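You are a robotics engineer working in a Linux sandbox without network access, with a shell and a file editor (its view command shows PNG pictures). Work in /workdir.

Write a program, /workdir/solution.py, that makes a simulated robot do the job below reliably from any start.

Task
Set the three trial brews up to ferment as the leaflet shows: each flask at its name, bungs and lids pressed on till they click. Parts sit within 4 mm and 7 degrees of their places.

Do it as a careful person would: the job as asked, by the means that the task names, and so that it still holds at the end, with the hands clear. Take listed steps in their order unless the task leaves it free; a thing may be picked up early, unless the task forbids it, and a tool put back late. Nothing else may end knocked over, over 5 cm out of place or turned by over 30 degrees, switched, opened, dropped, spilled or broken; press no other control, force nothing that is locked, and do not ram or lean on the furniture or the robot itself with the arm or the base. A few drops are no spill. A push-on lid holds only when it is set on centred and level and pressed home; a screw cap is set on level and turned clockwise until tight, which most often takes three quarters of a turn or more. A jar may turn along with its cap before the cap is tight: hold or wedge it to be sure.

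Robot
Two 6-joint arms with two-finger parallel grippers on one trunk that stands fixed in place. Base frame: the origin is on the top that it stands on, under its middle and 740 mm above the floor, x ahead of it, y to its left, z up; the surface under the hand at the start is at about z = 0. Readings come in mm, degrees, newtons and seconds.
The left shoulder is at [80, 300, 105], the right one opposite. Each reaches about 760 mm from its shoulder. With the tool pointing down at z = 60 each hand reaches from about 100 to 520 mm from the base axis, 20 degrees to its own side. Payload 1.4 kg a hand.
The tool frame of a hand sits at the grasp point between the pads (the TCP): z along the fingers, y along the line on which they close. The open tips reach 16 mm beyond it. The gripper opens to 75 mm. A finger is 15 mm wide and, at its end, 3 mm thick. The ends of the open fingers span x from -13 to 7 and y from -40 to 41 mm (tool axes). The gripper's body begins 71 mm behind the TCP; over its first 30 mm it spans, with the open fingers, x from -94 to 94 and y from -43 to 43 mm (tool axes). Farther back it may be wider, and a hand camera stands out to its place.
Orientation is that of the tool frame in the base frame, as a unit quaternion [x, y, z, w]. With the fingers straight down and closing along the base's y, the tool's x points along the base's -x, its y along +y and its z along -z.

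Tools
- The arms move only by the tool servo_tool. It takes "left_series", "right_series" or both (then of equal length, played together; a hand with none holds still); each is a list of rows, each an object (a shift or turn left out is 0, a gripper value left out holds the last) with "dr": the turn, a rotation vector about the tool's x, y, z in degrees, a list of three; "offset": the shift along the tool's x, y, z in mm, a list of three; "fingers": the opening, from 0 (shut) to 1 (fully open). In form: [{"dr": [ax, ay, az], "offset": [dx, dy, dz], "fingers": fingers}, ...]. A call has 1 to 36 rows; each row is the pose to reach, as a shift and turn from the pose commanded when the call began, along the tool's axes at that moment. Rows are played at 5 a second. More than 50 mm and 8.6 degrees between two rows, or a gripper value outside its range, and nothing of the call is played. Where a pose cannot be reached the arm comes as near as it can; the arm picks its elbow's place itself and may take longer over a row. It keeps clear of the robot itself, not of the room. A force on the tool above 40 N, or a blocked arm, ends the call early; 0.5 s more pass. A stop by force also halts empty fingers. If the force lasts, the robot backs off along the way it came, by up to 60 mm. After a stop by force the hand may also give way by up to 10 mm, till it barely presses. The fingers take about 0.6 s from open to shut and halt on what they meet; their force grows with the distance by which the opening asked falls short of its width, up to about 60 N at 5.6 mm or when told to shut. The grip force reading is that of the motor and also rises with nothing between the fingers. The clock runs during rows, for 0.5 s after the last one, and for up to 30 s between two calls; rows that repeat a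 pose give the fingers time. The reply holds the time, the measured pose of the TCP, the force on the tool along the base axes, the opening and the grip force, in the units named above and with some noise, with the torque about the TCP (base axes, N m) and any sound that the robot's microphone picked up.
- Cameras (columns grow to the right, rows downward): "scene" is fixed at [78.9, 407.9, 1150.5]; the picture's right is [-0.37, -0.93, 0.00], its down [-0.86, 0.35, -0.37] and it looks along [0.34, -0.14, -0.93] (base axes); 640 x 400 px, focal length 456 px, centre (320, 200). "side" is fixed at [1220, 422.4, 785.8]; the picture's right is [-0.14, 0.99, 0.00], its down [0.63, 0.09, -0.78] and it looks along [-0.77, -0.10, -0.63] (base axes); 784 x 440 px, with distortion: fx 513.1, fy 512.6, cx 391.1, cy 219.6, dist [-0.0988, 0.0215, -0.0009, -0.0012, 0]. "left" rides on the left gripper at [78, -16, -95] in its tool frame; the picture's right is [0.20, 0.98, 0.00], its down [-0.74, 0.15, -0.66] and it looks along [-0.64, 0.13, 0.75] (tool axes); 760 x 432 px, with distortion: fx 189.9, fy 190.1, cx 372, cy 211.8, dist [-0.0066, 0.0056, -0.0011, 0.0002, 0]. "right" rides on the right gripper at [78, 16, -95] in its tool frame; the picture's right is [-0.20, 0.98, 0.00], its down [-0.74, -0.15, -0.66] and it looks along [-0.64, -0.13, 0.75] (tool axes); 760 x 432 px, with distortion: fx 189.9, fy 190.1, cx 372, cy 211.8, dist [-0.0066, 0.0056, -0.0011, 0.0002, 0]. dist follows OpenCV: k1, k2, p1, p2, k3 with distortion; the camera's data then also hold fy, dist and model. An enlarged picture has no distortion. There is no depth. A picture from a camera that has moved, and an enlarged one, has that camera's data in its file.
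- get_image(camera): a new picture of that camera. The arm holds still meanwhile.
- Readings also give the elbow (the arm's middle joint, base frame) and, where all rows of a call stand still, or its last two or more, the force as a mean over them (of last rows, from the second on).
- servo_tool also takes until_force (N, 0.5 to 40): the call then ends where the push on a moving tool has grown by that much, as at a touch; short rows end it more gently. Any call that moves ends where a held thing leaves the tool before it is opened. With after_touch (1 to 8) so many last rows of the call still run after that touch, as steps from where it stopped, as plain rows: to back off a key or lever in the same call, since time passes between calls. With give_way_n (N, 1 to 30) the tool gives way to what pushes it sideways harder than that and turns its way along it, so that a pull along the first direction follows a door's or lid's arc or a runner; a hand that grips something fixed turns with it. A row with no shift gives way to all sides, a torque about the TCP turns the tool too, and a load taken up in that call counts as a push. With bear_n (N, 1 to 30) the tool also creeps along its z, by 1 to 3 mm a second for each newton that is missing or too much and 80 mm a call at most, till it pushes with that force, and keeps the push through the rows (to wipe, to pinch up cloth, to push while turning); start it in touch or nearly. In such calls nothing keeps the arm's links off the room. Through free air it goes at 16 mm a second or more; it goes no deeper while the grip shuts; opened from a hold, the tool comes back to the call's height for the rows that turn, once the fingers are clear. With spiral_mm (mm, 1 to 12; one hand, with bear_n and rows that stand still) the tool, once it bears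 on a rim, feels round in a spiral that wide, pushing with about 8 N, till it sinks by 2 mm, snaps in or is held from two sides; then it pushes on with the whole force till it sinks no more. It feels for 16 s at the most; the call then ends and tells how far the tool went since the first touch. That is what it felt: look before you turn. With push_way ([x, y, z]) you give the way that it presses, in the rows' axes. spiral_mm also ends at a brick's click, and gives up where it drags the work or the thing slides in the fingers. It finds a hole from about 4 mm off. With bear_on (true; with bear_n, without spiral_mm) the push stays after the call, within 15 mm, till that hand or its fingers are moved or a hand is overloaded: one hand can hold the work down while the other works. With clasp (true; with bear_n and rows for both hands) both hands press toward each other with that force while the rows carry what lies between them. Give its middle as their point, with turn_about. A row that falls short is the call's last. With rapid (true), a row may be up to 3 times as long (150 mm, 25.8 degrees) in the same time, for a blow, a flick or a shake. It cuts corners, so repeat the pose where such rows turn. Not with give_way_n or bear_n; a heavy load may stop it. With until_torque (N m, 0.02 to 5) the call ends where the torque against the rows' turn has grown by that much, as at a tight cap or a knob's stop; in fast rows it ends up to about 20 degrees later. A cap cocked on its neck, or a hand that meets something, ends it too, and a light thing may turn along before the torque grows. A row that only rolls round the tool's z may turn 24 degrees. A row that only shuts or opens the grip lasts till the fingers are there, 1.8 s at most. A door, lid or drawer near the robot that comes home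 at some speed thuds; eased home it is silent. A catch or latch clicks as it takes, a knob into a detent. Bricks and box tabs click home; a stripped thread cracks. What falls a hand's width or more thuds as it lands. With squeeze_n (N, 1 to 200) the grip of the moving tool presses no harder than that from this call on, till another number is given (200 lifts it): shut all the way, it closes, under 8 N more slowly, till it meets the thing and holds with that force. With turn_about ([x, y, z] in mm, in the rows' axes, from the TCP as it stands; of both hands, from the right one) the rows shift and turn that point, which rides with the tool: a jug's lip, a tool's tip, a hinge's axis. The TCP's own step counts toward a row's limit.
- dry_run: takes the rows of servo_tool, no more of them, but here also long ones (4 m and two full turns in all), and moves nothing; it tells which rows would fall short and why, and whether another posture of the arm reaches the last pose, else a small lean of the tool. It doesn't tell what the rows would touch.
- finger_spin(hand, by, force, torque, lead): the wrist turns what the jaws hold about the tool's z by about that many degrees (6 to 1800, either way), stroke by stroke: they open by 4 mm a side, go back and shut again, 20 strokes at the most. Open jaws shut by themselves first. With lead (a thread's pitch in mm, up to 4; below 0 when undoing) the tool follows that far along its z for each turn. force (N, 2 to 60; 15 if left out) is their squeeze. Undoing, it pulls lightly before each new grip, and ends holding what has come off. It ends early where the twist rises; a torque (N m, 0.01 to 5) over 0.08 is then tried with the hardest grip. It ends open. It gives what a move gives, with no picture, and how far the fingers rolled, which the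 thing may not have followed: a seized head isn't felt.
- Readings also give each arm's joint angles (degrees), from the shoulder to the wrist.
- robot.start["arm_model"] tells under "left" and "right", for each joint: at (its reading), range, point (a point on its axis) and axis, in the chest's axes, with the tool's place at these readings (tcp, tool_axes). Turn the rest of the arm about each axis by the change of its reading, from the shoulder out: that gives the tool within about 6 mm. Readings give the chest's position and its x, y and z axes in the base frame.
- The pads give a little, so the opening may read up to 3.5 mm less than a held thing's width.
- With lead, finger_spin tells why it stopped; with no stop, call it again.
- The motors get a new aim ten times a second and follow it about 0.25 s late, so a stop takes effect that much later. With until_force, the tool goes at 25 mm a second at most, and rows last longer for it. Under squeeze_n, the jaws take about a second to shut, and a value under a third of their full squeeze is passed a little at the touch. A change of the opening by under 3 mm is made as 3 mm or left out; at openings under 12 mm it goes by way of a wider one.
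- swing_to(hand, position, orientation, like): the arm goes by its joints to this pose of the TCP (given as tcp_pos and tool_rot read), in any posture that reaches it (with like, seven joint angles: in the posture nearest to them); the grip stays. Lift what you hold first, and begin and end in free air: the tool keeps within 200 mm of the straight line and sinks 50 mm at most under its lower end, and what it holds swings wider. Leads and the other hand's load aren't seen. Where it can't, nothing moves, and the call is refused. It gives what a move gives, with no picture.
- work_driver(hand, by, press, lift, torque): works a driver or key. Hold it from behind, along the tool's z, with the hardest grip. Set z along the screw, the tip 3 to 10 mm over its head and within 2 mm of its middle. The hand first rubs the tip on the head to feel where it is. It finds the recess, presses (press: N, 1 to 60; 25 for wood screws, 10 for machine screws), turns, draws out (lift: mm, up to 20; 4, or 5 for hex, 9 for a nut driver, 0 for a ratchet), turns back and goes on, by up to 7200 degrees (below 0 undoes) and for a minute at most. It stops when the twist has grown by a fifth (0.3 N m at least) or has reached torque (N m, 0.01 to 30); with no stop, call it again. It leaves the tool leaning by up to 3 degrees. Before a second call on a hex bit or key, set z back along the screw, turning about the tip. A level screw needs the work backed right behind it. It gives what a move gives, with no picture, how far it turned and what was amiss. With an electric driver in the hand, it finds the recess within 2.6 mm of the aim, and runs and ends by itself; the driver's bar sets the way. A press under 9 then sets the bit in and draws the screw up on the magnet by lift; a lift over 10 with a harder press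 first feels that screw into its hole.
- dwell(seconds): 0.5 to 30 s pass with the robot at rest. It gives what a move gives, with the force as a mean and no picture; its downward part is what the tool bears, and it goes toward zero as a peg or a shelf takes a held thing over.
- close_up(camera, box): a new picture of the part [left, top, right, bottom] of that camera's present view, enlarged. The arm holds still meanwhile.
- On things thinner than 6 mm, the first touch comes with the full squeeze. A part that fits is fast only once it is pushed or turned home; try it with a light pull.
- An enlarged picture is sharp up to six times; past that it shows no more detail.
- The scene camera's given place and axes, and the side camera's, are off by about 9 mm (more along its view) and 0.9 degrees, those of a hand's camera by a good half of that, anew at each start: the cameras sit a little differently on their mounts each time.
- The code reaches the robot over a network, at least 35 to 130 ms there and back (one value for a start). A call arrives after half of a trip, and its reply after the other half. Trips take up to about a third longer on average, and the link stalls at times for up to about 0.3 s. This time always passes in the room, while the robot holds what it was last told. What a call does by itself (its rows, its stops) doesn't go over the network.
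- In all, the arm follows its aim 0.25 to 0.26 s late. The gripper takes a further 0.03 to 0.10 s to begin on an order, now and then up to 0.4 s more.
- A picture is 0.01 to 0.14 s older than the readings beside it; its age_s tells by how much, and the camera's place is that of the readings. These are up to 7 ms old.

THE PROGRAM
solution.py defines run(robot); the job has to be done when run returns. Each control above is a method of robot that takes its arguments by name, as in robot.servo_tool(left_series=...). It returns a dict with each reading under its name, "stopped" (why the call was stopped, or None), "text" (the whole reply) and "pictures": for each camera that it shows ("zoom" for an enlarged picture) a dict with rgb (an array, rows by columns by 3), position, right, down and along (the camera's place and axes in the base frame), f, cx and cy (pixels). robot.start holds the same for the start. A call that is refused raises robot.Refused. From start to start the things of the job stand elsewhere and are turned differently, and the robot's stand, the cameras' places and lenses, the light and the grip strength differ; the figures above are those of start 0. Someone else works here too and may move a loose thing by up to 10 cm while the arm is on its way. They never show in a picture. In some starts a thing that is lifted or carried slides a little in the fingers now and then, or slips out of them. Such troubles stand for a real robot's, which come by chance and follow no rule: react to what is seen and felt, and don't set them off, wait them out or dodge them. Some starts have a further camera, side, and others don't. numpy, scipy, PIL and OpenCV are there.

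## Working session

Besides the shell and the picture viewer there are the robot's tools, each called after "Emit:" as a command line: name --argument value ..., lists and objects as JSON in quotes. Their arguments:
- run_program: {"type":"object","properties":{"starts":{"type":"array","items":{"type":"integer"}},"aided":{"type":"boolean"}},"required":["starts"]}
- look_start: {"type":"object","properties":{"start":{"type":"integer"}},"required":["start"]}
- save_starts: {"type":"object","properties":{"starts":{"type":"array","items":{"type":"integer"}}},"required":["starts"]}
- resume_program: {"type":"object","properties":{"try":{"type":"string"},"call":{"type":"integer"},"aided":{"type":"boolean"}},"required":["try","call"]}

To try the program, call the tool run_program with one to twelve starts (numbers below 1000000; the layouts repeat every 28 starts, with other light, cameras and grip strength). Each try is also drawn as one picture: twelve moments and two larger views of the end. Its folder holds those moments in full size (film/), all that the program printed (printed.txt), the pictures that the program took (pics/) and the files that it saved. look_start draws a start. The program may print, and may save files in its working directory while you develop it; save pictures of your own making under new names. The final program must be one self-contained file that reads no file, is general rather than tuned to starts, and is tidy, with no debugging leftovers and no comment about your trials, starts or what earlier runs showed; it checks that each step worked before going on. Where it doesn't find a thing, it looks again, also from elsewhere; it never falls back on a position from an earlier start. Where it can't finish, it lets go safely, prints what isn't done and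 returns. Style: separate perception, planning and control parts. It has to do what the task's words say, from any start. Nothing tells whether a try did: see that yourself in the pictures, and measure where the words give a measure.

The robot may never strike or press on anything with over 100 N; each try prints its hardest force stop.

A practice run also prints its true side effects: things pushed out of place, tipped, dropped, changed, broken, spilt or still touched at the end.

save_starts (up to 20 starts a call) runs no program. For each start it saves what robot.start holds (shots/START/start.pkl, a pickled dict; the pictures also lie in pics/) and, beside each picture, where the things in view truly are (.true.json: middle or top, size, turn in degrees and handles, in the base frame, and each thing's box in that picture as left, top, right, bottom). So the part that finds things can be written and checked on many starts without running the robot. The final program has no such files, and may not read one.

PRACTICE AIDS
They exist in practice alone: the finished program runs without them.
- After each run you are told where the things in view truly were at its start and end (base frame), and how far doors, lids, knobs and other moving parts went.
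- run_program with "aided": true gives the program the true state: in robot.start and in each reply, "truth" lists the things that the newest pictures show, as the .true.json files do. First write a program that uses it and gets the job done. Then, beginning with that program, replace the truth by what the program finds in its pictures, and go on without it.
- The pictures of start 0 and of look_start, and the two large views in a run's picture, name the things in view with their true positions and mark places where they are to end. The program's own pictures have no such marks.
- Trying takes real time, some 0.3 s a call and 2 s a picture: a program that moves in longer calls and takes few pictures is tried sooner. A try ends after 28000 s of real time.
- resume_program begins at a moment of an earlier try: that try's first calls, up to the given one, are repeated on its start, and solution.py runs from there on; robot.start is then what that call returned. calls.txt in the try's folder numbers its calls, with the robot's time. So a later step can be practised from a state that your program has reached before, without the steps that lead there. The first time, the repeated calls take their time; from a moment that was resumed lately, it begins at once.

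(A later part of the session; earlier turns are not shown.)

```bash
cd /workdir; wc -l src/*; ls runs | tail -20; cat tools/build.sh; cat tools/debug.py
```

```text
   226 src/a_base.py
   395 src/b_shapes.py
   197 src/c_edges.py
   225 src/d_world.py
   237 src/e_eyes.py
   264 src/f_find.py
   216 src/g_plan.py
   312 src/h_grips.py
   178 src/i_control.py
   338 src/j_handle.py
   206 src/k_task.py
  2794 total
052_start7
053_start4
053_start7
053_start9
054_start3
055_start12
056_start12
057_start12
058_start28
058_start29
058_start30
058_start31
058_start34
058_start36
058_start38
058_start39
058_start41
058_start43
058_start44
058_start45
#!/bin/bash
# build.sh final | build.sh STOP [RESUME [extra.py]]
cd /workdir
cat src/[a-y]_*.py > solution.py
if [ "$1" != final ]; then
  printf '\nSTOP=%s; RESUME="%s"; EXTRA=None\n' "${1:-None}" "$2" >> solution.py
  cat tools/debug.py $3 >> solution.py
fi
python3 -m py_compile solution.py


# ---- development only ----
import pickle, time, traceback, os
np.set_printoptions(precision=1, suppress=True, linewidth=200)
_LOG = open('log.txt', 'w'); _T0 = time.time(); _DEPTH = [0]; _NOTES = []
def log(*a): print(' ' * _DEPTH[0] + ' '.join(str(x) for x in a), file=_LOG, flush=True)
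class Spy:
    def __init__(s, robot): s.r = robot; s.start = robot.start; s.Refused = robot.Refused; s.n = 0; s.t = 0; s.truth = robot.start.get('truth'); s.last = robot.start; s.wait = 0
    def __getattr__(s, name):
        def call(**kw):
            s.n += 1; t = time.time(); r = getattr(s.r, name)(**kw); s.wait += time.time() - t
            if 'time_s' in r: s.t = r['time_s']; s.last = r
            if r.get('truth'): s.truth = r['truth']
            odd = [l for l in r.get('text', '').split('\n') if any(w in l.lower() for w in ('heard', 'short', 'stopped', 'left the'))]
            if odd: log('!!', s.n, odd)
            return r
        return call
def _name(x):
    if isinstance(x, Body): return x.kind
    if isinstance(x, Seat): return 'on ' + (x.base.kind if x.base else 'bench')
    if isinstance(x, (list, tuple)) and x and isinstance(x[0], Body): return '+'.join(b.kind for b in x)
    if isinstance(x, list) and x and isinstance(x[0], tuple): return ' '.join(a + ':' + b[:2] for a, b in x)
    if isinstance(x, (str, int, bool, Exception)): return str(x)
    if isinstance(x, float): return f'{x:.2f}'
    if isinstance(x, Grip): return f'h{np.degrees(x.heading):.0f}/p{np.degrees(tool_angles(x.tool)[1]):.0f}'
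    return ''
def trace(cls, name, after=None):
    f = getattr(cls, name)
    def g(self, *a, **k):
        if after is None: log(f'[{SPY.n} t{SPY.t:.0f}]', name, *([self.hand.side[0].upper()] if cls is Handler else []), *[_name(x) for x in a]); _DEPTH[0] += 1
        try: r = f(self, *a, **k)
        except Failure as e:
            if not hasattr(e, 'logged'): e.logged = 1; log('FAIL', name, e); _NOTES.append(f'{SPY.n} {name}: {str(e)[:70]}')
            raise
        finally:
            if after is None: _DEPTH[0] -= 1
        if after: after(self, r, *a, **k)
        return r
    setattr(cls, name, g)
def _miss(name):
    def f(self, r, goal, *a, **k):
        h = self.hand; log(f'[{SPY.n}]', name, 'miss', h.pose[:3, 3] - goal[:3, 3], 'z', round(h.pose[2, 3], 1))
    return f
trace(Arm, 'glide', _miss('glide')); trace(Arm, 'come_in', _miss('come_in'))
trace(Arm, 'bear', lambda s, r, push, *a, **k: log(f'[{SPY.n}] bear', round(float(push[2]), 1), s.hand.pose[:3, 3], 'F', SPY.last[s.side + '_force']))
trace(Arm, 'shut', lambda s, r, *a: log(f'[{SPY.n}] shut', s.hand.opening, SPY.last[s.side + '_finger_force']))
_Q = []; _MOVES = []; QUIET = False
_play = Arm._play
def play(self, commands, *a, **k):
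    before = self.hand.read.copy(); held = self.world.carried(self.hand); prev = self.hand.command.copy()
    r = _play(self, commands, *a, **k)
    _MOVES.append(dict(n=SPY.n, side=self.side, before=before, read=self.hand.read.copy(), cmds=np.vstack([prev, commands]), push=self.push.copy(), held=held and held.kind, bias=self.bias.copy(), by=traceback.extract_stack()[-2].name))
    return r
Arm._play = play
_sight = Eyes.sight
def sight(self, *a, **k):
    s = _sight(self, *a, **k); _Q.append('-' if s is None else f'{s.quality * 100:.0f}'); return s
Eyes.sight = sight
_LINE = []; _SEAT = [None]
def _tracked(self, ok, camera, picture, body, slack): _LINE.append(f"{body.kind}{'' if ok else ' NO'} {'/'.join(_Q[-2:])}")
trace(Eyes, 'track', _tracked)
_HEAD = [0]
def _hf(seat, b):
    if b.held: _HEAD[0] = tool_angles(b.parent.pose)[0]
    return turn(2, -_HEAD[0]) @ seat.pose[:3, :3]
def _looked(self, r, camera, bodies, slack=None):
    if _LINE:
        b, seat = bodies[-1], _SEAT[0]
        where = (('off', *(seat.offsets(b) @ _hf(seat, b).T), 'tilt', np.degrees(_hf(seat, b) @ (inverse(seat.pose) @ b.pose)[:3, 2])[:2]) if seat is not None and b not in seat.bases else ('at', b.local[:3, 3], 'tilt', round(np.degrees(tilt_of(b.pose)), 1)))
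        log(f'[{SPY.n}]', camera.kind, ', '.join(_LINE), *where, *(['w', b.parent.opening] if b.held else []))
    _LINE.clear()
trace(Eyes, 'look', _looked)
trace(Eyes, 'look_round', lambda s, r, camera, picture: log(f'[{SPY.n}] round', camera.kind, ''.join(b.kind[:2] + ' ' for b in r)))
trace(Eyes, 'find_fingers', lambda s, r, camera: log('fingers', camera.kind, r))
trace(Eyes, 'sees_float', lambda s, r, *a: log('float seen', r))
trace(Finder, '_fit', lambda s, r, camera, picture, kind, pose, *a: log(f'[{SPY.n}] fit', kind, pose[:2, 3].round(), None if r is None else (round(float(r.quality), 2), r.count)))
trace(Finder, 'search', lambda s, r, *a: log('missing', s.missing()))
trace(Finder, 'strayed', lambda s, r, camera, picture: r and log('strayed', camera.kind, [(b.kind, b.pose[:2, 3].round()) for b in r]))
trace(Finder, 'find_again', lambda s, r, thing, camera: log('again', camera.kind, thing.kind, r, thing.pose[:2, 3]))
def _true(thing): return [(t['name'][-5:], [int(v) for v in t['centre']], int(t['yaw']), t['tilt']) for t in SPY.truth or [] if np.linalg.norm(np.array(t['centre'][:2]) - thing.pose[:2, 3]) < 45]
_put = Handler.put
def put(self, seat):
    _SEAT[0] = seat; thing = self.load
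    try: return _put(self, seat)
    finally:
        _SEAT[0] = None
        if SPY.truth: log('true', _true(thing))
Handler.put = put
trace(Planner, 'leaving', lambda s, r, hand, thing, seat: thing.held and log('leaving', round(r.score.max(), 2), _name(r.best(thing))))
trace(Job, 'choose', lambda s, r, *a: log('chose', r[0], round(r[1].score, 2), r[1].thing.pose[:2, 3]))
for _n in ('park', 'take', 'put', '_lower', '_fasten', '_wring', '_let_go', 'confirm'): trace(Handler, _n)
for _n in ('survey', 'place', 'recover', 'find'): trace(Job, _n)
class _P(pickle.Pickler):
    def persistent_id(s, o):
        if o is SPY: return 'robot'
        for k, v in SHAPES.items():
            if o is v: return 'shape:' + k
        if isinstance(o, type) and globals().get(o.__name__) is o: return 'class:' + o.__name__
        if isinstance(o, np.ndarray) and o.ndim == 3 and o.shape[0] > 100: return 'none'
class _U(pickle.Unpickler):
    def persistent_load(s, p): return SPY if p == 'robot' else None if p == 'none' else SHAPES[p[6:]] if p[:6] == 'shape:' else globals()[p[6:]]
_JOB = []
def _save(self, r, *a):
    with open(f'ck_{SPY.n}.pkl', 'wb') as f: _P(f).dump(self)
    log(f'== checkpoint {SPY.n} placed {len(self.placed)} real {time.time() - _T0:.0f} wait {SPY.wait:.0f}'); _JOB[:] = [self]
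    if STOP is not None and len(self.placed) >= STOP: Job.leave = lambda s: None; raise SystemExit
_KIND = {'flask stand':'stand','cider flask':'cider','plum wine flask':'plum','ginger beer flask':'ginger','catch jar':'water','airlock cup':'cup','airlock float':'float','bored bung':'bung','airlock lid':'lid','airlock holder':'holder','blow-off tube':'tube','leaflet':'leaflet'}
def _surveyed(self, r):
    T = SPY.get_image(camera='scene').get('truth') or []; out = []
    for t in T + [t for t in SPY.start.get('truth') or [] if t['name'] not in [u['name'] for u in T]]:
        k = _KIND[t['name']]; B = self.world.all(k)
        if not B: continue
        e = [apply(b.pose, b.shape.middle)[:2] - t['centre'][:2] for b in B]; i = np.argmin(np.linalg.norm(e, axis=1))
        out.append((k, e[i], (np.degrees(yaw_of(B[i].pose)) - t['yaw'] + 90) % 180 - 90))
    if out:
        m = np.median([e for _, e, _ in out], axis=0); print('survey', SPY.n, 'shift', m.round(), [(k, (e - m).round().tolist(), round(y)) for k, e, y in out if np.linalg.norm(e - m) > 12 or k == 'leaflet'])
trace(Job, 'survey', _surveyed); trace(Job, 'survey', _save); trace(Job, 'place', _save)
def _verdict():
    T = SPY.get_image(camera='scene')['truth']; of = lambda n: [t for t in T if n in t['name']]
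    st = of('stand')[0]; S = inverse(upright((*st['centre'][:2], 0), st['yaw'] * DEG)); out = []
    def rel(t, x, z): return ','.join(f'{v:.0f}' for v in apply(S, t['centre']) - (x, 6, z)).replace('-0', '0') + (f'/t{t["tilt"]}' if t['tilt'] else '')
    for v, n, z in (('cider', 'cider', 85.5), ('plum', 'plum', 85.5), ('ginger', 'ginger', 85.5), ('water', 'jar', 65.5)):
        x = WELLS[v][0]; out.append(v[:2].upper() + ' ' + ' '.join(rel(t, x, z) for t in of(n)))
        for k, z in (('bung', 161), ('cup', 195), ('float', 203), ('lid', 235)):
            out += [k[0] + rel(t, x, z) for t in of(k) if np.hypot(*(apply(S, t['centre'])[:2] - (x, 6))) < 20]
    return ' '.join(out) + ' TUBE ' + ' '.join(rel(t, 108.7, 142) for t in of('tube'))
_run = run
def run(robot):
    global SPY
    SPY = Spy(robot)
    try:
        if RESUME:
            SPY.n = int(RESUME.split('_')[-1][:-4]); job = _U(open(RESUME, 'rb')).load()
            for H in job.handlers.values(): H.clicks = job.link.clicks; job.world.__dict__.setdefault('berth', 0.)
            (EXTRA or Job.work)(job); job.leave()
        else: _run(SPY)
    except SystemExit: pass
    except Exception: log(''.join(l for l in traceback.format_exc().splitlines(True) if ', in g' not in l and '^^' not in l and 'r = f(' not in l)); print(traceback.format_exc().strip().split('\n')[-1])
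    if SPY.truth:
        try: print(_verdict())
        except Exception as e: print('no verdict', repr(e))
    if _JOB and _JOB[0].placed:
        J = _JOB[0]; print('own', ' '.join(f"{n[:2]} {','.join(f'{v:.1f}' for v in (J.placed[n, n].local[:2, 3] - WELLS[n][:2]))}" for n in VESSELS if (n, n) in J.placed))
    pickle.dump(_MOVES, open('moves.pkl', 'wb'))
    print(f'placed {len(_JOB[0].placed) if _JOB else 0} calls {SPY.n} sim {SPY.t:.0f} real {time.time() - _T0:.0f} wait {SPY.wait:.0f}', _NOTES[:8])
```

```bash
cd /workdir; cat src/i_control.py src/j_handle.py
```

```text
# ======================================================================================
# CONTROL: moving a soft arm exactly
# ======================================================================================

class Stopped(Failure):
    """The robot ended a move early."""


class Arm:
    """Drives one arm. Goals are true poses; the commands lead them by what friction and load take away."""

    ROW_SHIFT, ROW_TURN, ROWS = 50.0, 8.6 * DEG, 36
    MOST_LEAD = 9.5 * DEG          # a large joint that trails its command by more counts as blocked
    READING_WEIGHTS = 1 / np.array([0.1, 0.1, 0.1, 0.001, 0.001, 0.001]) ** 2

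    def __init__(self, link, world, side):
        self.link, self.world, self.side = link, world, side
        self.hand = world.hands[side]
        self.kinematics = self.hand.kinematics
        self.push = np.zeros(3)          # the force that the tool is to exert
        self.bias = np.zeros(6)          # what the last approaches fell short by
        self.in_step = False             # whether the commanded pose is known exactly
        self._read(link.start)
        self.hand.command, self.hand.home = self.hand.read, self.hand.pose[:3, 3]

    def _read(self, reply):
        """The joint angles are coarse; the tool's pose sharpens them."""
        posture = self.kinematics.from_reading(reply[self.side + "_joint angles"])
        tool, jacobian = self.kinematics.forward(posture), self.kinematics.jacobian(posture)
        turned = Rotation.from_quat(reply[self.side + "_tool_rot"]) * Rotation.from_matrix(tool[:3, :3].T)
        miss = np.r_[reply[self.side + "_tcp_pos"] - tool[:3, 3], turned.as_rotvec()]
        weighted = jacobian.T * self.READING_WEIGHTS
        step = np.linalg.solve(weighted @ jacobian + np.eye(6) / (0.04 * DEG) ** 2, weighted @ miss)
        self.world.set_posture(self.hand, posture + step)
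        self.hand.opening, self.grip_force = reply[self.side + "_width"], reply[self.side + "_finger_force"]

    def synchronise(self):
        """Makes the robot's commanded pose, from which rows are counted, a known one. Needs free air."""
        if self.in_step:
            return
        posture = self._commands([self.hand.posture], [np.zeros(6)])[0]
        tool = self.kinematics.forward(posture)
        self._read(self.link.call("swing_to", hand=self.side, position=tool[:3, 3].tolist(),
                                  orientation=Rotation.from_matrix(tool[:3, :3]).as_quat().tolist(),
                                  like=self.kinematics.to_reading(posture)))
        self.hand.command, self.in_step = posture, True

    def _commands(self, postures, ways):
        """What to command to have true postures, with the joints moving the given ways (-1 to 1)."""
        commands = []
        for posture, way in zip(postures, ways):
            lag = self.kinematics.lag_for(posture, self.push)
            lag += way * self.kinematics.friction(posture, lag) + self.bias
            commands.append(posture - self.hand.departure(posture - self.hand.errors[0], lag) + lag)
        return np.clip(commands, self.kinematics.low + 0.3 * DEG, self.kinematics.high - 0.3 * DEG)

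    def _row_lengths(self, postures):
        """The steps between postures, as shares of the longest row."""
        tools = self.kinematics.forward(postures)
        shifts = np.linalg.norm(np.diff(tools[:, :3, 3], axis=0), axis=1)
        turns = Rotation.from_matrix(tools[:-1, :3, :3].transpose(0, 2, 1) @ tools[1:, :3, :3]).magnitude()
        return np.maximum(shifts / self.ROW_SHIFT, turns / self.ROW_TURN)

    def _play(self, commands, fingers=None, **options):
        path = np.vstack([self.hand.command, commands])
        path = np.concatenate([np.linspace(a, b, int(length / 0.9) + 2)[1:]
                               for (a, b), length in zip(itertools.pairwise(path), self._row_lengths(path))])
        for batch in np.array_split(path, 1 + (len(path) - 1) // self.ROWS):
            twists = [frame_to_twist(inverse(self.kinematics.forward(self.hand.command)) @ tool)
                      for tool in self.kinematics.forward(batch)]
            rows = [{"offset": twist[:3].tolist(), "dr": np.degrees(twist[3:]).tolist()} for twist in twists]
            if fingers is not None:
                rows = [{**row, "fingers": fingers} for row in rows]
            reply = self.link.call("servo_tool", **{self.side + "_series": rows}, **options)
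            self.hand.command = batch[-1]
            self._read(reply)
            if reply["stopped"]:
                self.hand.command, self.bias, self.in_step = self.hand.read, np.zeros(6), False
                raise Stopped(reply["stopped"])
            short = re.search(r"out of reach\D*(\d+)(.*)", reply["text"])
            if short:
                self.hand.command, self.bias, self.in_step = batch[int(short[1]) - 1], np.zeros(6), False
                self.world.berth += 4 * ("meet" in short[2])
                raise Stopped(short[0])

    def _move(self, postures, ways):
        """An arm that ends a call far from its command counts as blocked, so under a load the lead that
        overcame friction is taken back at the end."""
        if self.push[2] > 0:
            postures, ways = [*postures, postures[-1], postures[-1]], [*ways, ways[-1], 0]
        self._play(self._commands(postures, ways))

    def _postures(self, poses):
        postures = self.hand.posture_for(poses)
        if np.any(self.hand.room(postures) < -2 * DEG):
            raise Failure("the arm can't reach there")
        return postures

    def follow_postures(self, postures, pace):
        """Goes from where the arm is through true postures, easing in and out. pace: share of the longest row."""
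        postures = np.vstack([self.hand.posture, postures])
        along = np.r_[0, np.cumsum(self._row_lengths(postures) + 1e-9)]
        count = int(along[-1] / pace) + 5
        if self.push[2] > 0:
            count = min(count, max(self.ROWS - 6, int(along[-1] / 0.8)))
        steps = np.minimum(np.minimum(np.arange(count) + 1, count - 0.5 - np.arange(count)), 4)
        marks = np.cumsum(steps) * along[-1] / steps.sum()
        rows, before = (np.array([np.interp(at, along, joint) for joint in postures.T]).T for at in (marks, marks - 0.2))
        self._move(rows, np.tanh((rows - before) / (0.15 * DEG)))

    def follow(self, poses, pace):
        self.bias = np.zeros(6)
        self.follow_postures(self._postures(poses), pace)

    def glide(self, goal, pace=0.15):
        """Goes straight to a pose."""
        start = self.hand.pose
        twist = frame_to_twist(inverse(start) @ goal)
        shares = np.linspace(0, 1, int(np.linalg.norm(twist[:3]) / 8) + 2)[1:]
        self.follow_postures(self._postures(np.array([start @ twist_to_frame(s * twist) for s in shares])), pace)

    def back_off(self, shift, pace):
        """Goes straight by a shift, leaning the tool no more than the joints need."""
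        start, postures = self.hand.pose, []
        leaned = frame(start[:3, 3], start[:3, :3] @ turn(1, np.array(sorted(range(-60, 61), key=abs)) * DEG))
        room = self.hand.room(self.hand.posture)
        for distance in np.linspace(0, np.linalg.norm(shift), 30)[1:]:
            choices = self.hand.posture_for(shifted(leaned, distance * unit(shift)))
            postures += list(choices[self.hand.room(choices) > min(room + 0.03 * DEG * distance, 2 * DEG)][:1])
        if not postures:
            raise Failure("the arm can't back off")
        self.follow_postures(postures, pace)

    def come_in(self, goal, start):
        """Backs off and brings every joint up to its goal from one side, so that friction acts as foreseen."""
        end, begin = self._postures(np.array([goal, start]))
        way = np.where(np.abs(end - begin) > 0.2 * DEG, np.sign(end - begin), 1)
        run = way * np.maximum(np.abs(end - begin), 0.7 * DEG)
        postures = end - run * np.array([1, 1, 0.75, 0.5, 0.3, 0.15, 0.05, 0])[:, None]
        self._move(postures, [np.sign(postures[0] - self.hand.posture)] * 2 + [way] * 6)
        self.bias += 0.6 * np.clip(end - self.hand.posture, -1.5 * DEG, 1.5 * DEG)

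    def bear(self, push, goal=None, rows=3):
        """Changes the force that the tool exerts, while it stays where it is or at a goal.

        The force grows over several calls, lest the robot take the arm for blocked.
        """
        posture = self.hand.posture if goal is None else self._postures(goal)
        self.push = push / max(np.abs(self.kinematics.lag_for(posture, push)[:3]).max() / self.MOST_LEAD, 1)
        command = self._commands([posture], [np.zeros(6)])[0]
        self.world.shake(self.hand)
        lead_before, lead = self._row_lengths(np.array([self.hand.command, self.hand.read, command]))
        with contextlib.suppress(Stopped):
            for aim in np.linspace(self.hand.command, command, max(int((lead - lead_before) / 0.95), 0) + 2)[1:-1]:
                self._ramp(aim, rows)
        self._ramp(command, rows)

    def _ramp(self, command, rows):
        self._play(np.vstack([np.linspace(self.hand.command, command, rows + 1)[1:], command]))

    def _at_rest(self, rows):
        """Rows that keep the arm where it is, even when the gripper shakes its friction loose."""
        self.bias = np.zeros(6)
        return self._commands([self.hand.posture] * rows, np.zeros((rows, 6)))

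    def open(self, width):
        for _ in range(3):
            if abs(width - self.hand.opening) > 3:
                with contextlib.suppress(Stopped):
                    self._play(self._at_rest(5), fingers=float(np.clip(width / OPEN, 0, 1)))

    def shut(self, squeeze):
        for _ in range(3):
            self._play(self._at_rest(10), fingers=0.0, squeeze_n=squeeze)
            if self.grip_force > 0.5 * squeeze:
                return


# ======================================================================================
# CONTROL: taking, placing and pressing, guided by the cameras
# ======================================================================================

class Lost(Failure):
    """A thing isn't where it was thought to be."""

    def __init__(self, thing):
        super().__init__(f"the {thing.kind} isn't where it was")
        self.thing = thing


class Handler:
    """Handles things with one arm."""

    # Pushes, as shares of the force that clicks, with twists in degrees: to get a thing in, and home.
    EASING = [(0.3, 0), (0.4, 4), (0.45, -4)]
    PRESSING = [(0.4, 0), (0.7, 0), (0.95, 0), (1, 5), (1.05, -5), (1.1, 6), (1.1, -6),
                (0.4, 0), (0.9, 0), (1.1, 6), (1.15, -6), (1.18, 7)]
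    SETTLING = [(2, 0), (5, 2), (8, -2), (11, 0)]          # the same in N, for what only has to slide down
    AIMS = (0, 1.5, -1.5, 0, 3, -3)
    SEEN_NEARER = {"bung": 1.0}          # how much nearer than its opening the hand's camera sees a centred thing
    SLIPPED = spread(8, 12)

    def __init__(self, arm, finder, planner):
        self.arm, self.finder, self.planner = arm, finder, planner
        self.eyes, self.world, self.hand = finder.eyes, arm.world, arm.hand
        self.camera = self.eyes.cameras[arm.side]
        self.refuge = None          # while the hand is among things: a pose in free air straight behind it
        self.origin = None          # the seat that the held thing came from
        self.clicks = 0             # how many had been heard when it was taken

    @property
    def load(self):
        return self.world.carried(self.hand)

    @property
    def clicked(self):
        """Whether there has been a click since the last thing was taken."""
        return self.arm.link.clicks > self.clicks

    # ---------------------------------------------------------------- looking

    def look_about(self, camera):
        """Calibrates by the things in view, and sees to it that none of them has been moved."""
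        picture = self.eyes.take(camera)
        seen = self.eyes.look_round(camera, picture)
        for thing in self.finder.strayed(camera, picture):
            if thing not in seen and not self.eyes.look(camera, [thing]):
                was = thing.pose
                if self.finder.find_again(thing, self.eyes.overhead) and np.abs(thing.pose - was)[:2, 3].max() > 8:
                    raise Failure(f"the {thing.kind} has been moved")

    def watch(self, *bodies):
        """Measures bodies with the hand's camera, or else with another."""
        for camera in (self.camera, *self.eyes.fixed):
            seen = self.eyes.look(camera, bodies)
            bodies = [body for body in bodies if body not in seen]
        for body in bodies:
            if not (body.held and self.eyes.look(self.camera, [body], self.SLIPPED)):
                raise Lost(body)

    # ---------------------------------------------------------------- through the air

    def withdraw(self):
        """Goes back to free air."""
        refuge, self.refuge = self.refuge, None
        if refuge is not None:
            self.arm.bias = np.zeros(6)
            try:
                self.arm.glide(refuge)
            except Failure:
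                self.arm.back_off((refuge - self.hand.pose)[:3, 3], 0.15)
        self.arm.synchronise()

    def _router(self):
        load = None if self.load is None else apply(self.load.local, self.load.shape.skin)
        sway = 0 if self.load is not None and self.load.kind in VESSELS else 25 * DEG
        return Router(Clearance(self.world, self.hand, self.hand.opening, load=load), self.eyes.rng, sway)

    def travel(self, goal, short=0, lift=0):
        """Goes through free air to a goal, or stops short of it by so many steps; first straight up by lift."""
        self.withdraw()
        router = self._router()
        corners = [router.stance(self.hand.pose)] * bool(lift) + [*router.way(shifted(self.hand.pose, lift * UP), goal)]
        stances = np.concatenate([router.line(a, b, 8)[1:] for a, b in itertools.pairwise(corners)])
        if len(stances) > 1.5 * short:
            self.arm.follow(router.poses(stances[:len(stances) - short]), 0.7 if router.sway else 0.45)

    def approach(self, goal):
        """Goes to where a function says, asking it again after a look from near by."""
        self.look_about(self.eyes.overhead)
        self.travel(goal(), short=10)
        self.look_about(self.camera)
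        self.travel(goal())
        self.look_about(self.camera)

    def park(self, bearing, lift=0):
        """Draws the hand in, high up, as near to a bearing (counted outwards) as there is room."""
        self.withdraw()
        router = self._router()
        spots, lean = [(220, 310), (320, 330), (400, 330), (400, 260)], (42 * DEG, 0)
        if self.load is not None:
            spots, lean = [(460, 230), (460, 290), (460, 350), *spots[::-1]], tool_angles(self.hand.pose)[1:]
        stances = np.array([(self.hand.kinematics.sign * (bearing + change * DEG), *spot, 0, *lean)
                            for change in sorted(range(-120, 121, 10), key=abs) for spot in spots])
        poses = router.poses(stances)
        gaps, room = router.clearance.judge(poses)
        free = poses[(gaps > 30) & (room > 4 * DEG)]
        if not len(free):
            raise Failure("there is no room to park the arm")
        if lift or np.linalg.norm((free[0] - self.hand.pose)[:3, 3]) > 25:
            self.travel(free[0], lift=lift)

    # ---------------------------------------------------------------- taking

    def take(self, thing, grip):
        hold = HOLDS[thing.kind]
        self.withdraw()
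        self.arm.open(hold.opening)
        self.approach(lambda: shifted(grip.at(thing.pose), grip.away))
        self.watch(thing)
        self.refuge = self.hand.pose
        self.arm.glide(shifted(grip.at(thing.pose), 0.35 * grip.away))
        for allowed in (2, 2, 2.5, 3, 4):
            goal = grip.at(thing.pose)
            self.arm.come_in(goal, shifted(goal, 0.25 * grip.away))
            self.watch(thing)
            if np.linalg.norm((grip.at(thing.pose) - self.hand.pose)[:3, 3]) < allowed:
                self._grasp(thing, hold)
                return self._draw_in() if thing.kind in BREWS and not self.origin.base else self._lift(grip)
        raise Failure(f"the hand doesn't get to the {thing.kind}")

    def _grasp(self, thing, hold):
        self.origin, self.clicks = present_seat(thing), self.arm.link.clicks
        self.arm.shut(hold.squeeze)
        self.world.attach(thing, self.hand)
        self.world.loosen(thing, spread((1.5, 1.5, 0.7), (1, 1, 3)))
        if not self.has_hold() or not self.eyes.look(self.camera, [thing]):
            self.world.attach(thing, self.origin.base)
            self.arm.open(hold.opening)
            raise Lost(thing)
        self.arm.push = hold.weight * UP

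    def _draw_in(self):
        """Lifts a heavy thing and brings it nearer at one go, since the arm can't rest with it far out."""
        x, y, _ = self.hand.pose[:3, 3] - self.hand.kinematics.base
        self.refuge = None
        self.park(self.hand.kinematics.sign * np.arctan2(y, x), lift=self.origin.hover + 6)
        self.watch(self.load)

    def _lift(self, grip):
        """Draws the held thing out of its seat in steps, keeping it centred, till it is seen to be clear."""
        thing, seat, self.arm.bias = self.load, self.origin, np.zeros(6)
        self.refuge = shifted(self.hand.pose, (seat.hover + 15) * UP)
        for height in [*np.arange(16, seat.mouth, 16), seat.hover, seat.hover + 10, seat.hover + 25]:
            self.arm.glide(grip.over(seat, height))
            self.eyes.look(self.camera, seat.bases)
            self.watch(thing)
            if seat.height(thing) > seat.hover - 8:
                self.refuge = None
                return
        raise Failure(f"the {thing.kind} doesn't come out")

    def has_hold(self):
        width = HOLDS[self.load.kind].width
        return 0.7 * width - 3 < self.hand.opening < width + 4

    # ---------------------------------------------------------------- placing

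    def put(self, seat):
        """Sets the held thing on a seat and lets go."""
        thing = self.load
        grips = self.planner.leaving(self.hand, thing, seat)
        if grips.score.max() < 0:
            raise Failure(f"the {thing.kind} can't be set down as it is held")
        grip = grips.best(thing)
        self.approach(lambda: grip.over(seat, seat.hover + 4))
        try:
            aimed = self._enter(seat, grip)
            way = self._fasten(aimed, grips.sweep(thing)) if seat.press else 0
            if thing.kind == "bung" and self.clicked:
                self._wring(seat, grips, way)
        except Failure:
            if not self.clicked:
                raise
        self._let_go(seat, grips.nearest(thing, self.hand.pose))

    def confirm(self, thing, seat):
        """Draws the hand back, and makes sure that a thing sits on its seat, unless it has dropped out of sight."""
        self.withdraw()
        if not seat.drop:
            self.watch(*seat.bases, thing)
            if not seat.holds(thing) or (seat.press and not self.clicked):
                raise Failure(f"the {thing.kind} doesn't sit as it should")
            self.world.settle(thing, seat)

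    def _enter(self, seat, grip):
        """Gets the thing into its opening, trying nearer and farther, which a camera tells worst. Gives the aim."""
        thing, ahead = self.load, turn(2, grip.heading)[:, 0]
        for camera in self.eyes.fixed:
            self.eyes.look(camera, [*seat.bases, thing])
        for shift in self.AIMS:
            aimed = seat.aimed((shift - self.SEEN_NEARER.get(thing.kind, 0)) * ahead)
            self.watch(*seat.bases, thing)
            self._align(aimed, grip)
            self.refuge = grip.over(seat, seat.hover + 4)
            if self._lower(aimed, grip):
                return aimed
            self._relieve()
            self.withdraw()
        raise Failure(f"the {thing.kind} catches on the way in")

    def _align(self, seat, grip):
        """Brings the thing's tips to rest just above their openings."""
        thing, margin = self.load, 14.0
        for allowed in (0.7, 0.7, 0.8, 0.9, 1.1, 1.3, 1.6, 2.0):
            height = seat.mouth + margin
            self.arm.come_in(grip.over(seat, height), grip.over(seat, height + 10))
            self.watch(*seat.bases, thing)
            margin = min(6 + abs(seat.height(thing) - height), 14)
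            misses = (seat.offsets(thing) - seat.course(height))[:, :2]
            if margin < 8.5 and np.linalg.norm(misses, axis=1).max() < allowed + seat.leeway:
                return
        raise Failure(f"the {thing.kind} doesn't come to rest over its place")

    def _lower(self, seat, grip):
        """Tells whether the thing went in."""
        thing = self.load
        top = seat.height(thing)
        for height in np.linspace(top, seat.rest, int((top - seat.rest) / 12) + 2)[1:]:
            self.arm.glide(grip.over(seat, height), 0.08)
            self.eyes.look(self.camera, [*seat.bases, thing])
            if seat.height(thing) > max(height + 5, seat.inside):
                return False
        if seat.press:
            return any(self._push(seat, grip, share * seat.press, twist) or seat.height(thing) < 0.6 * seat.mouth
                       for share, twist in self.EASING)
        for force, twist in self.SETTLING * (not seat.rest):
            self._push(seat, grip, force, twist)
            if seat.height(thing) < (1.5 if seat.base else 4):
                break
        return seat.height(thing) < seat.rest + 5

    def _push(self, seat, grip, force, twist):
        """Presses on the thing, keeping it centred and level. Tells whether it has clicked."""
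        thing, self.arm.bias = self.load, np.zeros(6)
        with contextlib.suppress(Stopped):
            self.arm.bear(-force * UP, grip.over(seat, max(seat.height(thing), 0), twist * DEG))
        self.eyes.look(self.camera, [*seat.bases, thing])
        return self.clicked

    def _fasten(self, seat, grips):
        """Presses till it clicks. A thing may not take hold as it is turned, so each of the grips is tried.

        Gives the way that it was turned last: 1, -1, or 0 if not at all.
        """
        thing, tried, way = self.load, [], 0
        for grip in grips:
            if tried and not self.clicked:
                way = int(np.sign(wrap(grip.heading - tried[-1])))
                self._swivel(seat, grip, 2.5)
            for share, twist in self.PRESSING * (grip.heading not in tried):
                if self.clicked or self._push(seat, grip, share * seat.press, twist):
                    return way
                if seat.height(thing) < 1.5 and share >= seat.sure:
                    break
            tried.append(grip.heading)
        return way

    def _swivel(self, seat, grip, lift):
        """Turns to another grip without pressing."""
        self._relieve()
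        self.arm.glide(grip.over(seat, seat.height(self.load) + lift), 0.25)
        self.refuge = grip.over(seat, seat.hover + 4)
        self.eyes.look(self.camera, [*seat.bases, self.load])

    def _wring(self, seat, grips, way):
        """A bung may click with one side only. Turned on under a load that keeps its flask still, it comes home."""
        pair = grips.span(self.load, self.hand.pose)
        for count, sense in enumerate((way or 1) * np.array([1, -1, -1, 1])):
            if (count or not way) and np.linalg.norm(seat.offsets(self.load)[0, :2]) < 1.1:
                return
            start, end = pair[::sense]
            self._swivel(seat, start, 0)
            for twist in np.linspace(0, np.degrees(wrap(end.heading - start.heading)), 4):
                self._push(seat, start, 0.9 * seat.press, twist)

    def _relieve(self):
        if self.arm.push[2] < 0:
            self.arm.bear(0 * UP, rows=4)

    def _let_go(self, seat, grip):
        thing = self.load
        with contextlib.suppress(Stopped):
            self.arm.bear(0 * UP, rows=5)
        self.arm.open(HOLDS[thing.kind].opening)
        self.world.attach(thing, seat.base)
        place = seat.local if seat.drop else shifted(thing.local, -seat.height(thing) * UP)
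        self.world.reset(thing, place, seat.base, spread(2, 2))
        self.refuge = shifted(self.hand.pose, grip.away)

    def put_aside(self):
        """Sets a held thing back where it came from, or else on the bench."""
        thing = self.load
        if thing is None:
            return None
        for seat in [self.origin] + self.planner.bench_seats(thing, [self.hand])[:20]:
            if self.planner.leaving(self.hand, thing, seat).score.max() >= 0:
                self.put(seat)
                return self.confirm(thing, seat)
        raise Failure(f"there is no place to set the {thing.kind} down")

    def set_down(self):
        """As a last resort, lowers a held thing onto whatever is below it, and lets go."""
        thing = self.load
        if thing is None:
            return
        clearance = self._router().clearance
        depths = np.arange(0, self.hand.pose[2, 3], 2)
        gaps, _ = clearance.judge(shifted(self.hand.pose, -depths[:, None] * UP))
        with contextlib.suppress(Failure):
            self.arm.glide(shifted(self.hand.pose, -depths[np.argmax(gaps <= 0)] * UP))
            self.arm.bear(0 * UP)
        self.arm.open(HOLDS[thing.kind].opening)
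        self.world.attach(thing, None)
        self.refuge = self.hand.pose @ frame(-50 * UP)

    def notice_drop(self):
        """If the fingers have lost what they held, it is taken to be on the bench below; gives it."""
        thing = self.load
        if thing is None or self.has_hold():
            return None
        self.world.reset(thing, upright(thing.pose[:3, 3] * (1, 1, 0)), None, Finder.ON_BENCH)
        self.arm.push = np.zeros(3)
        return thing
```

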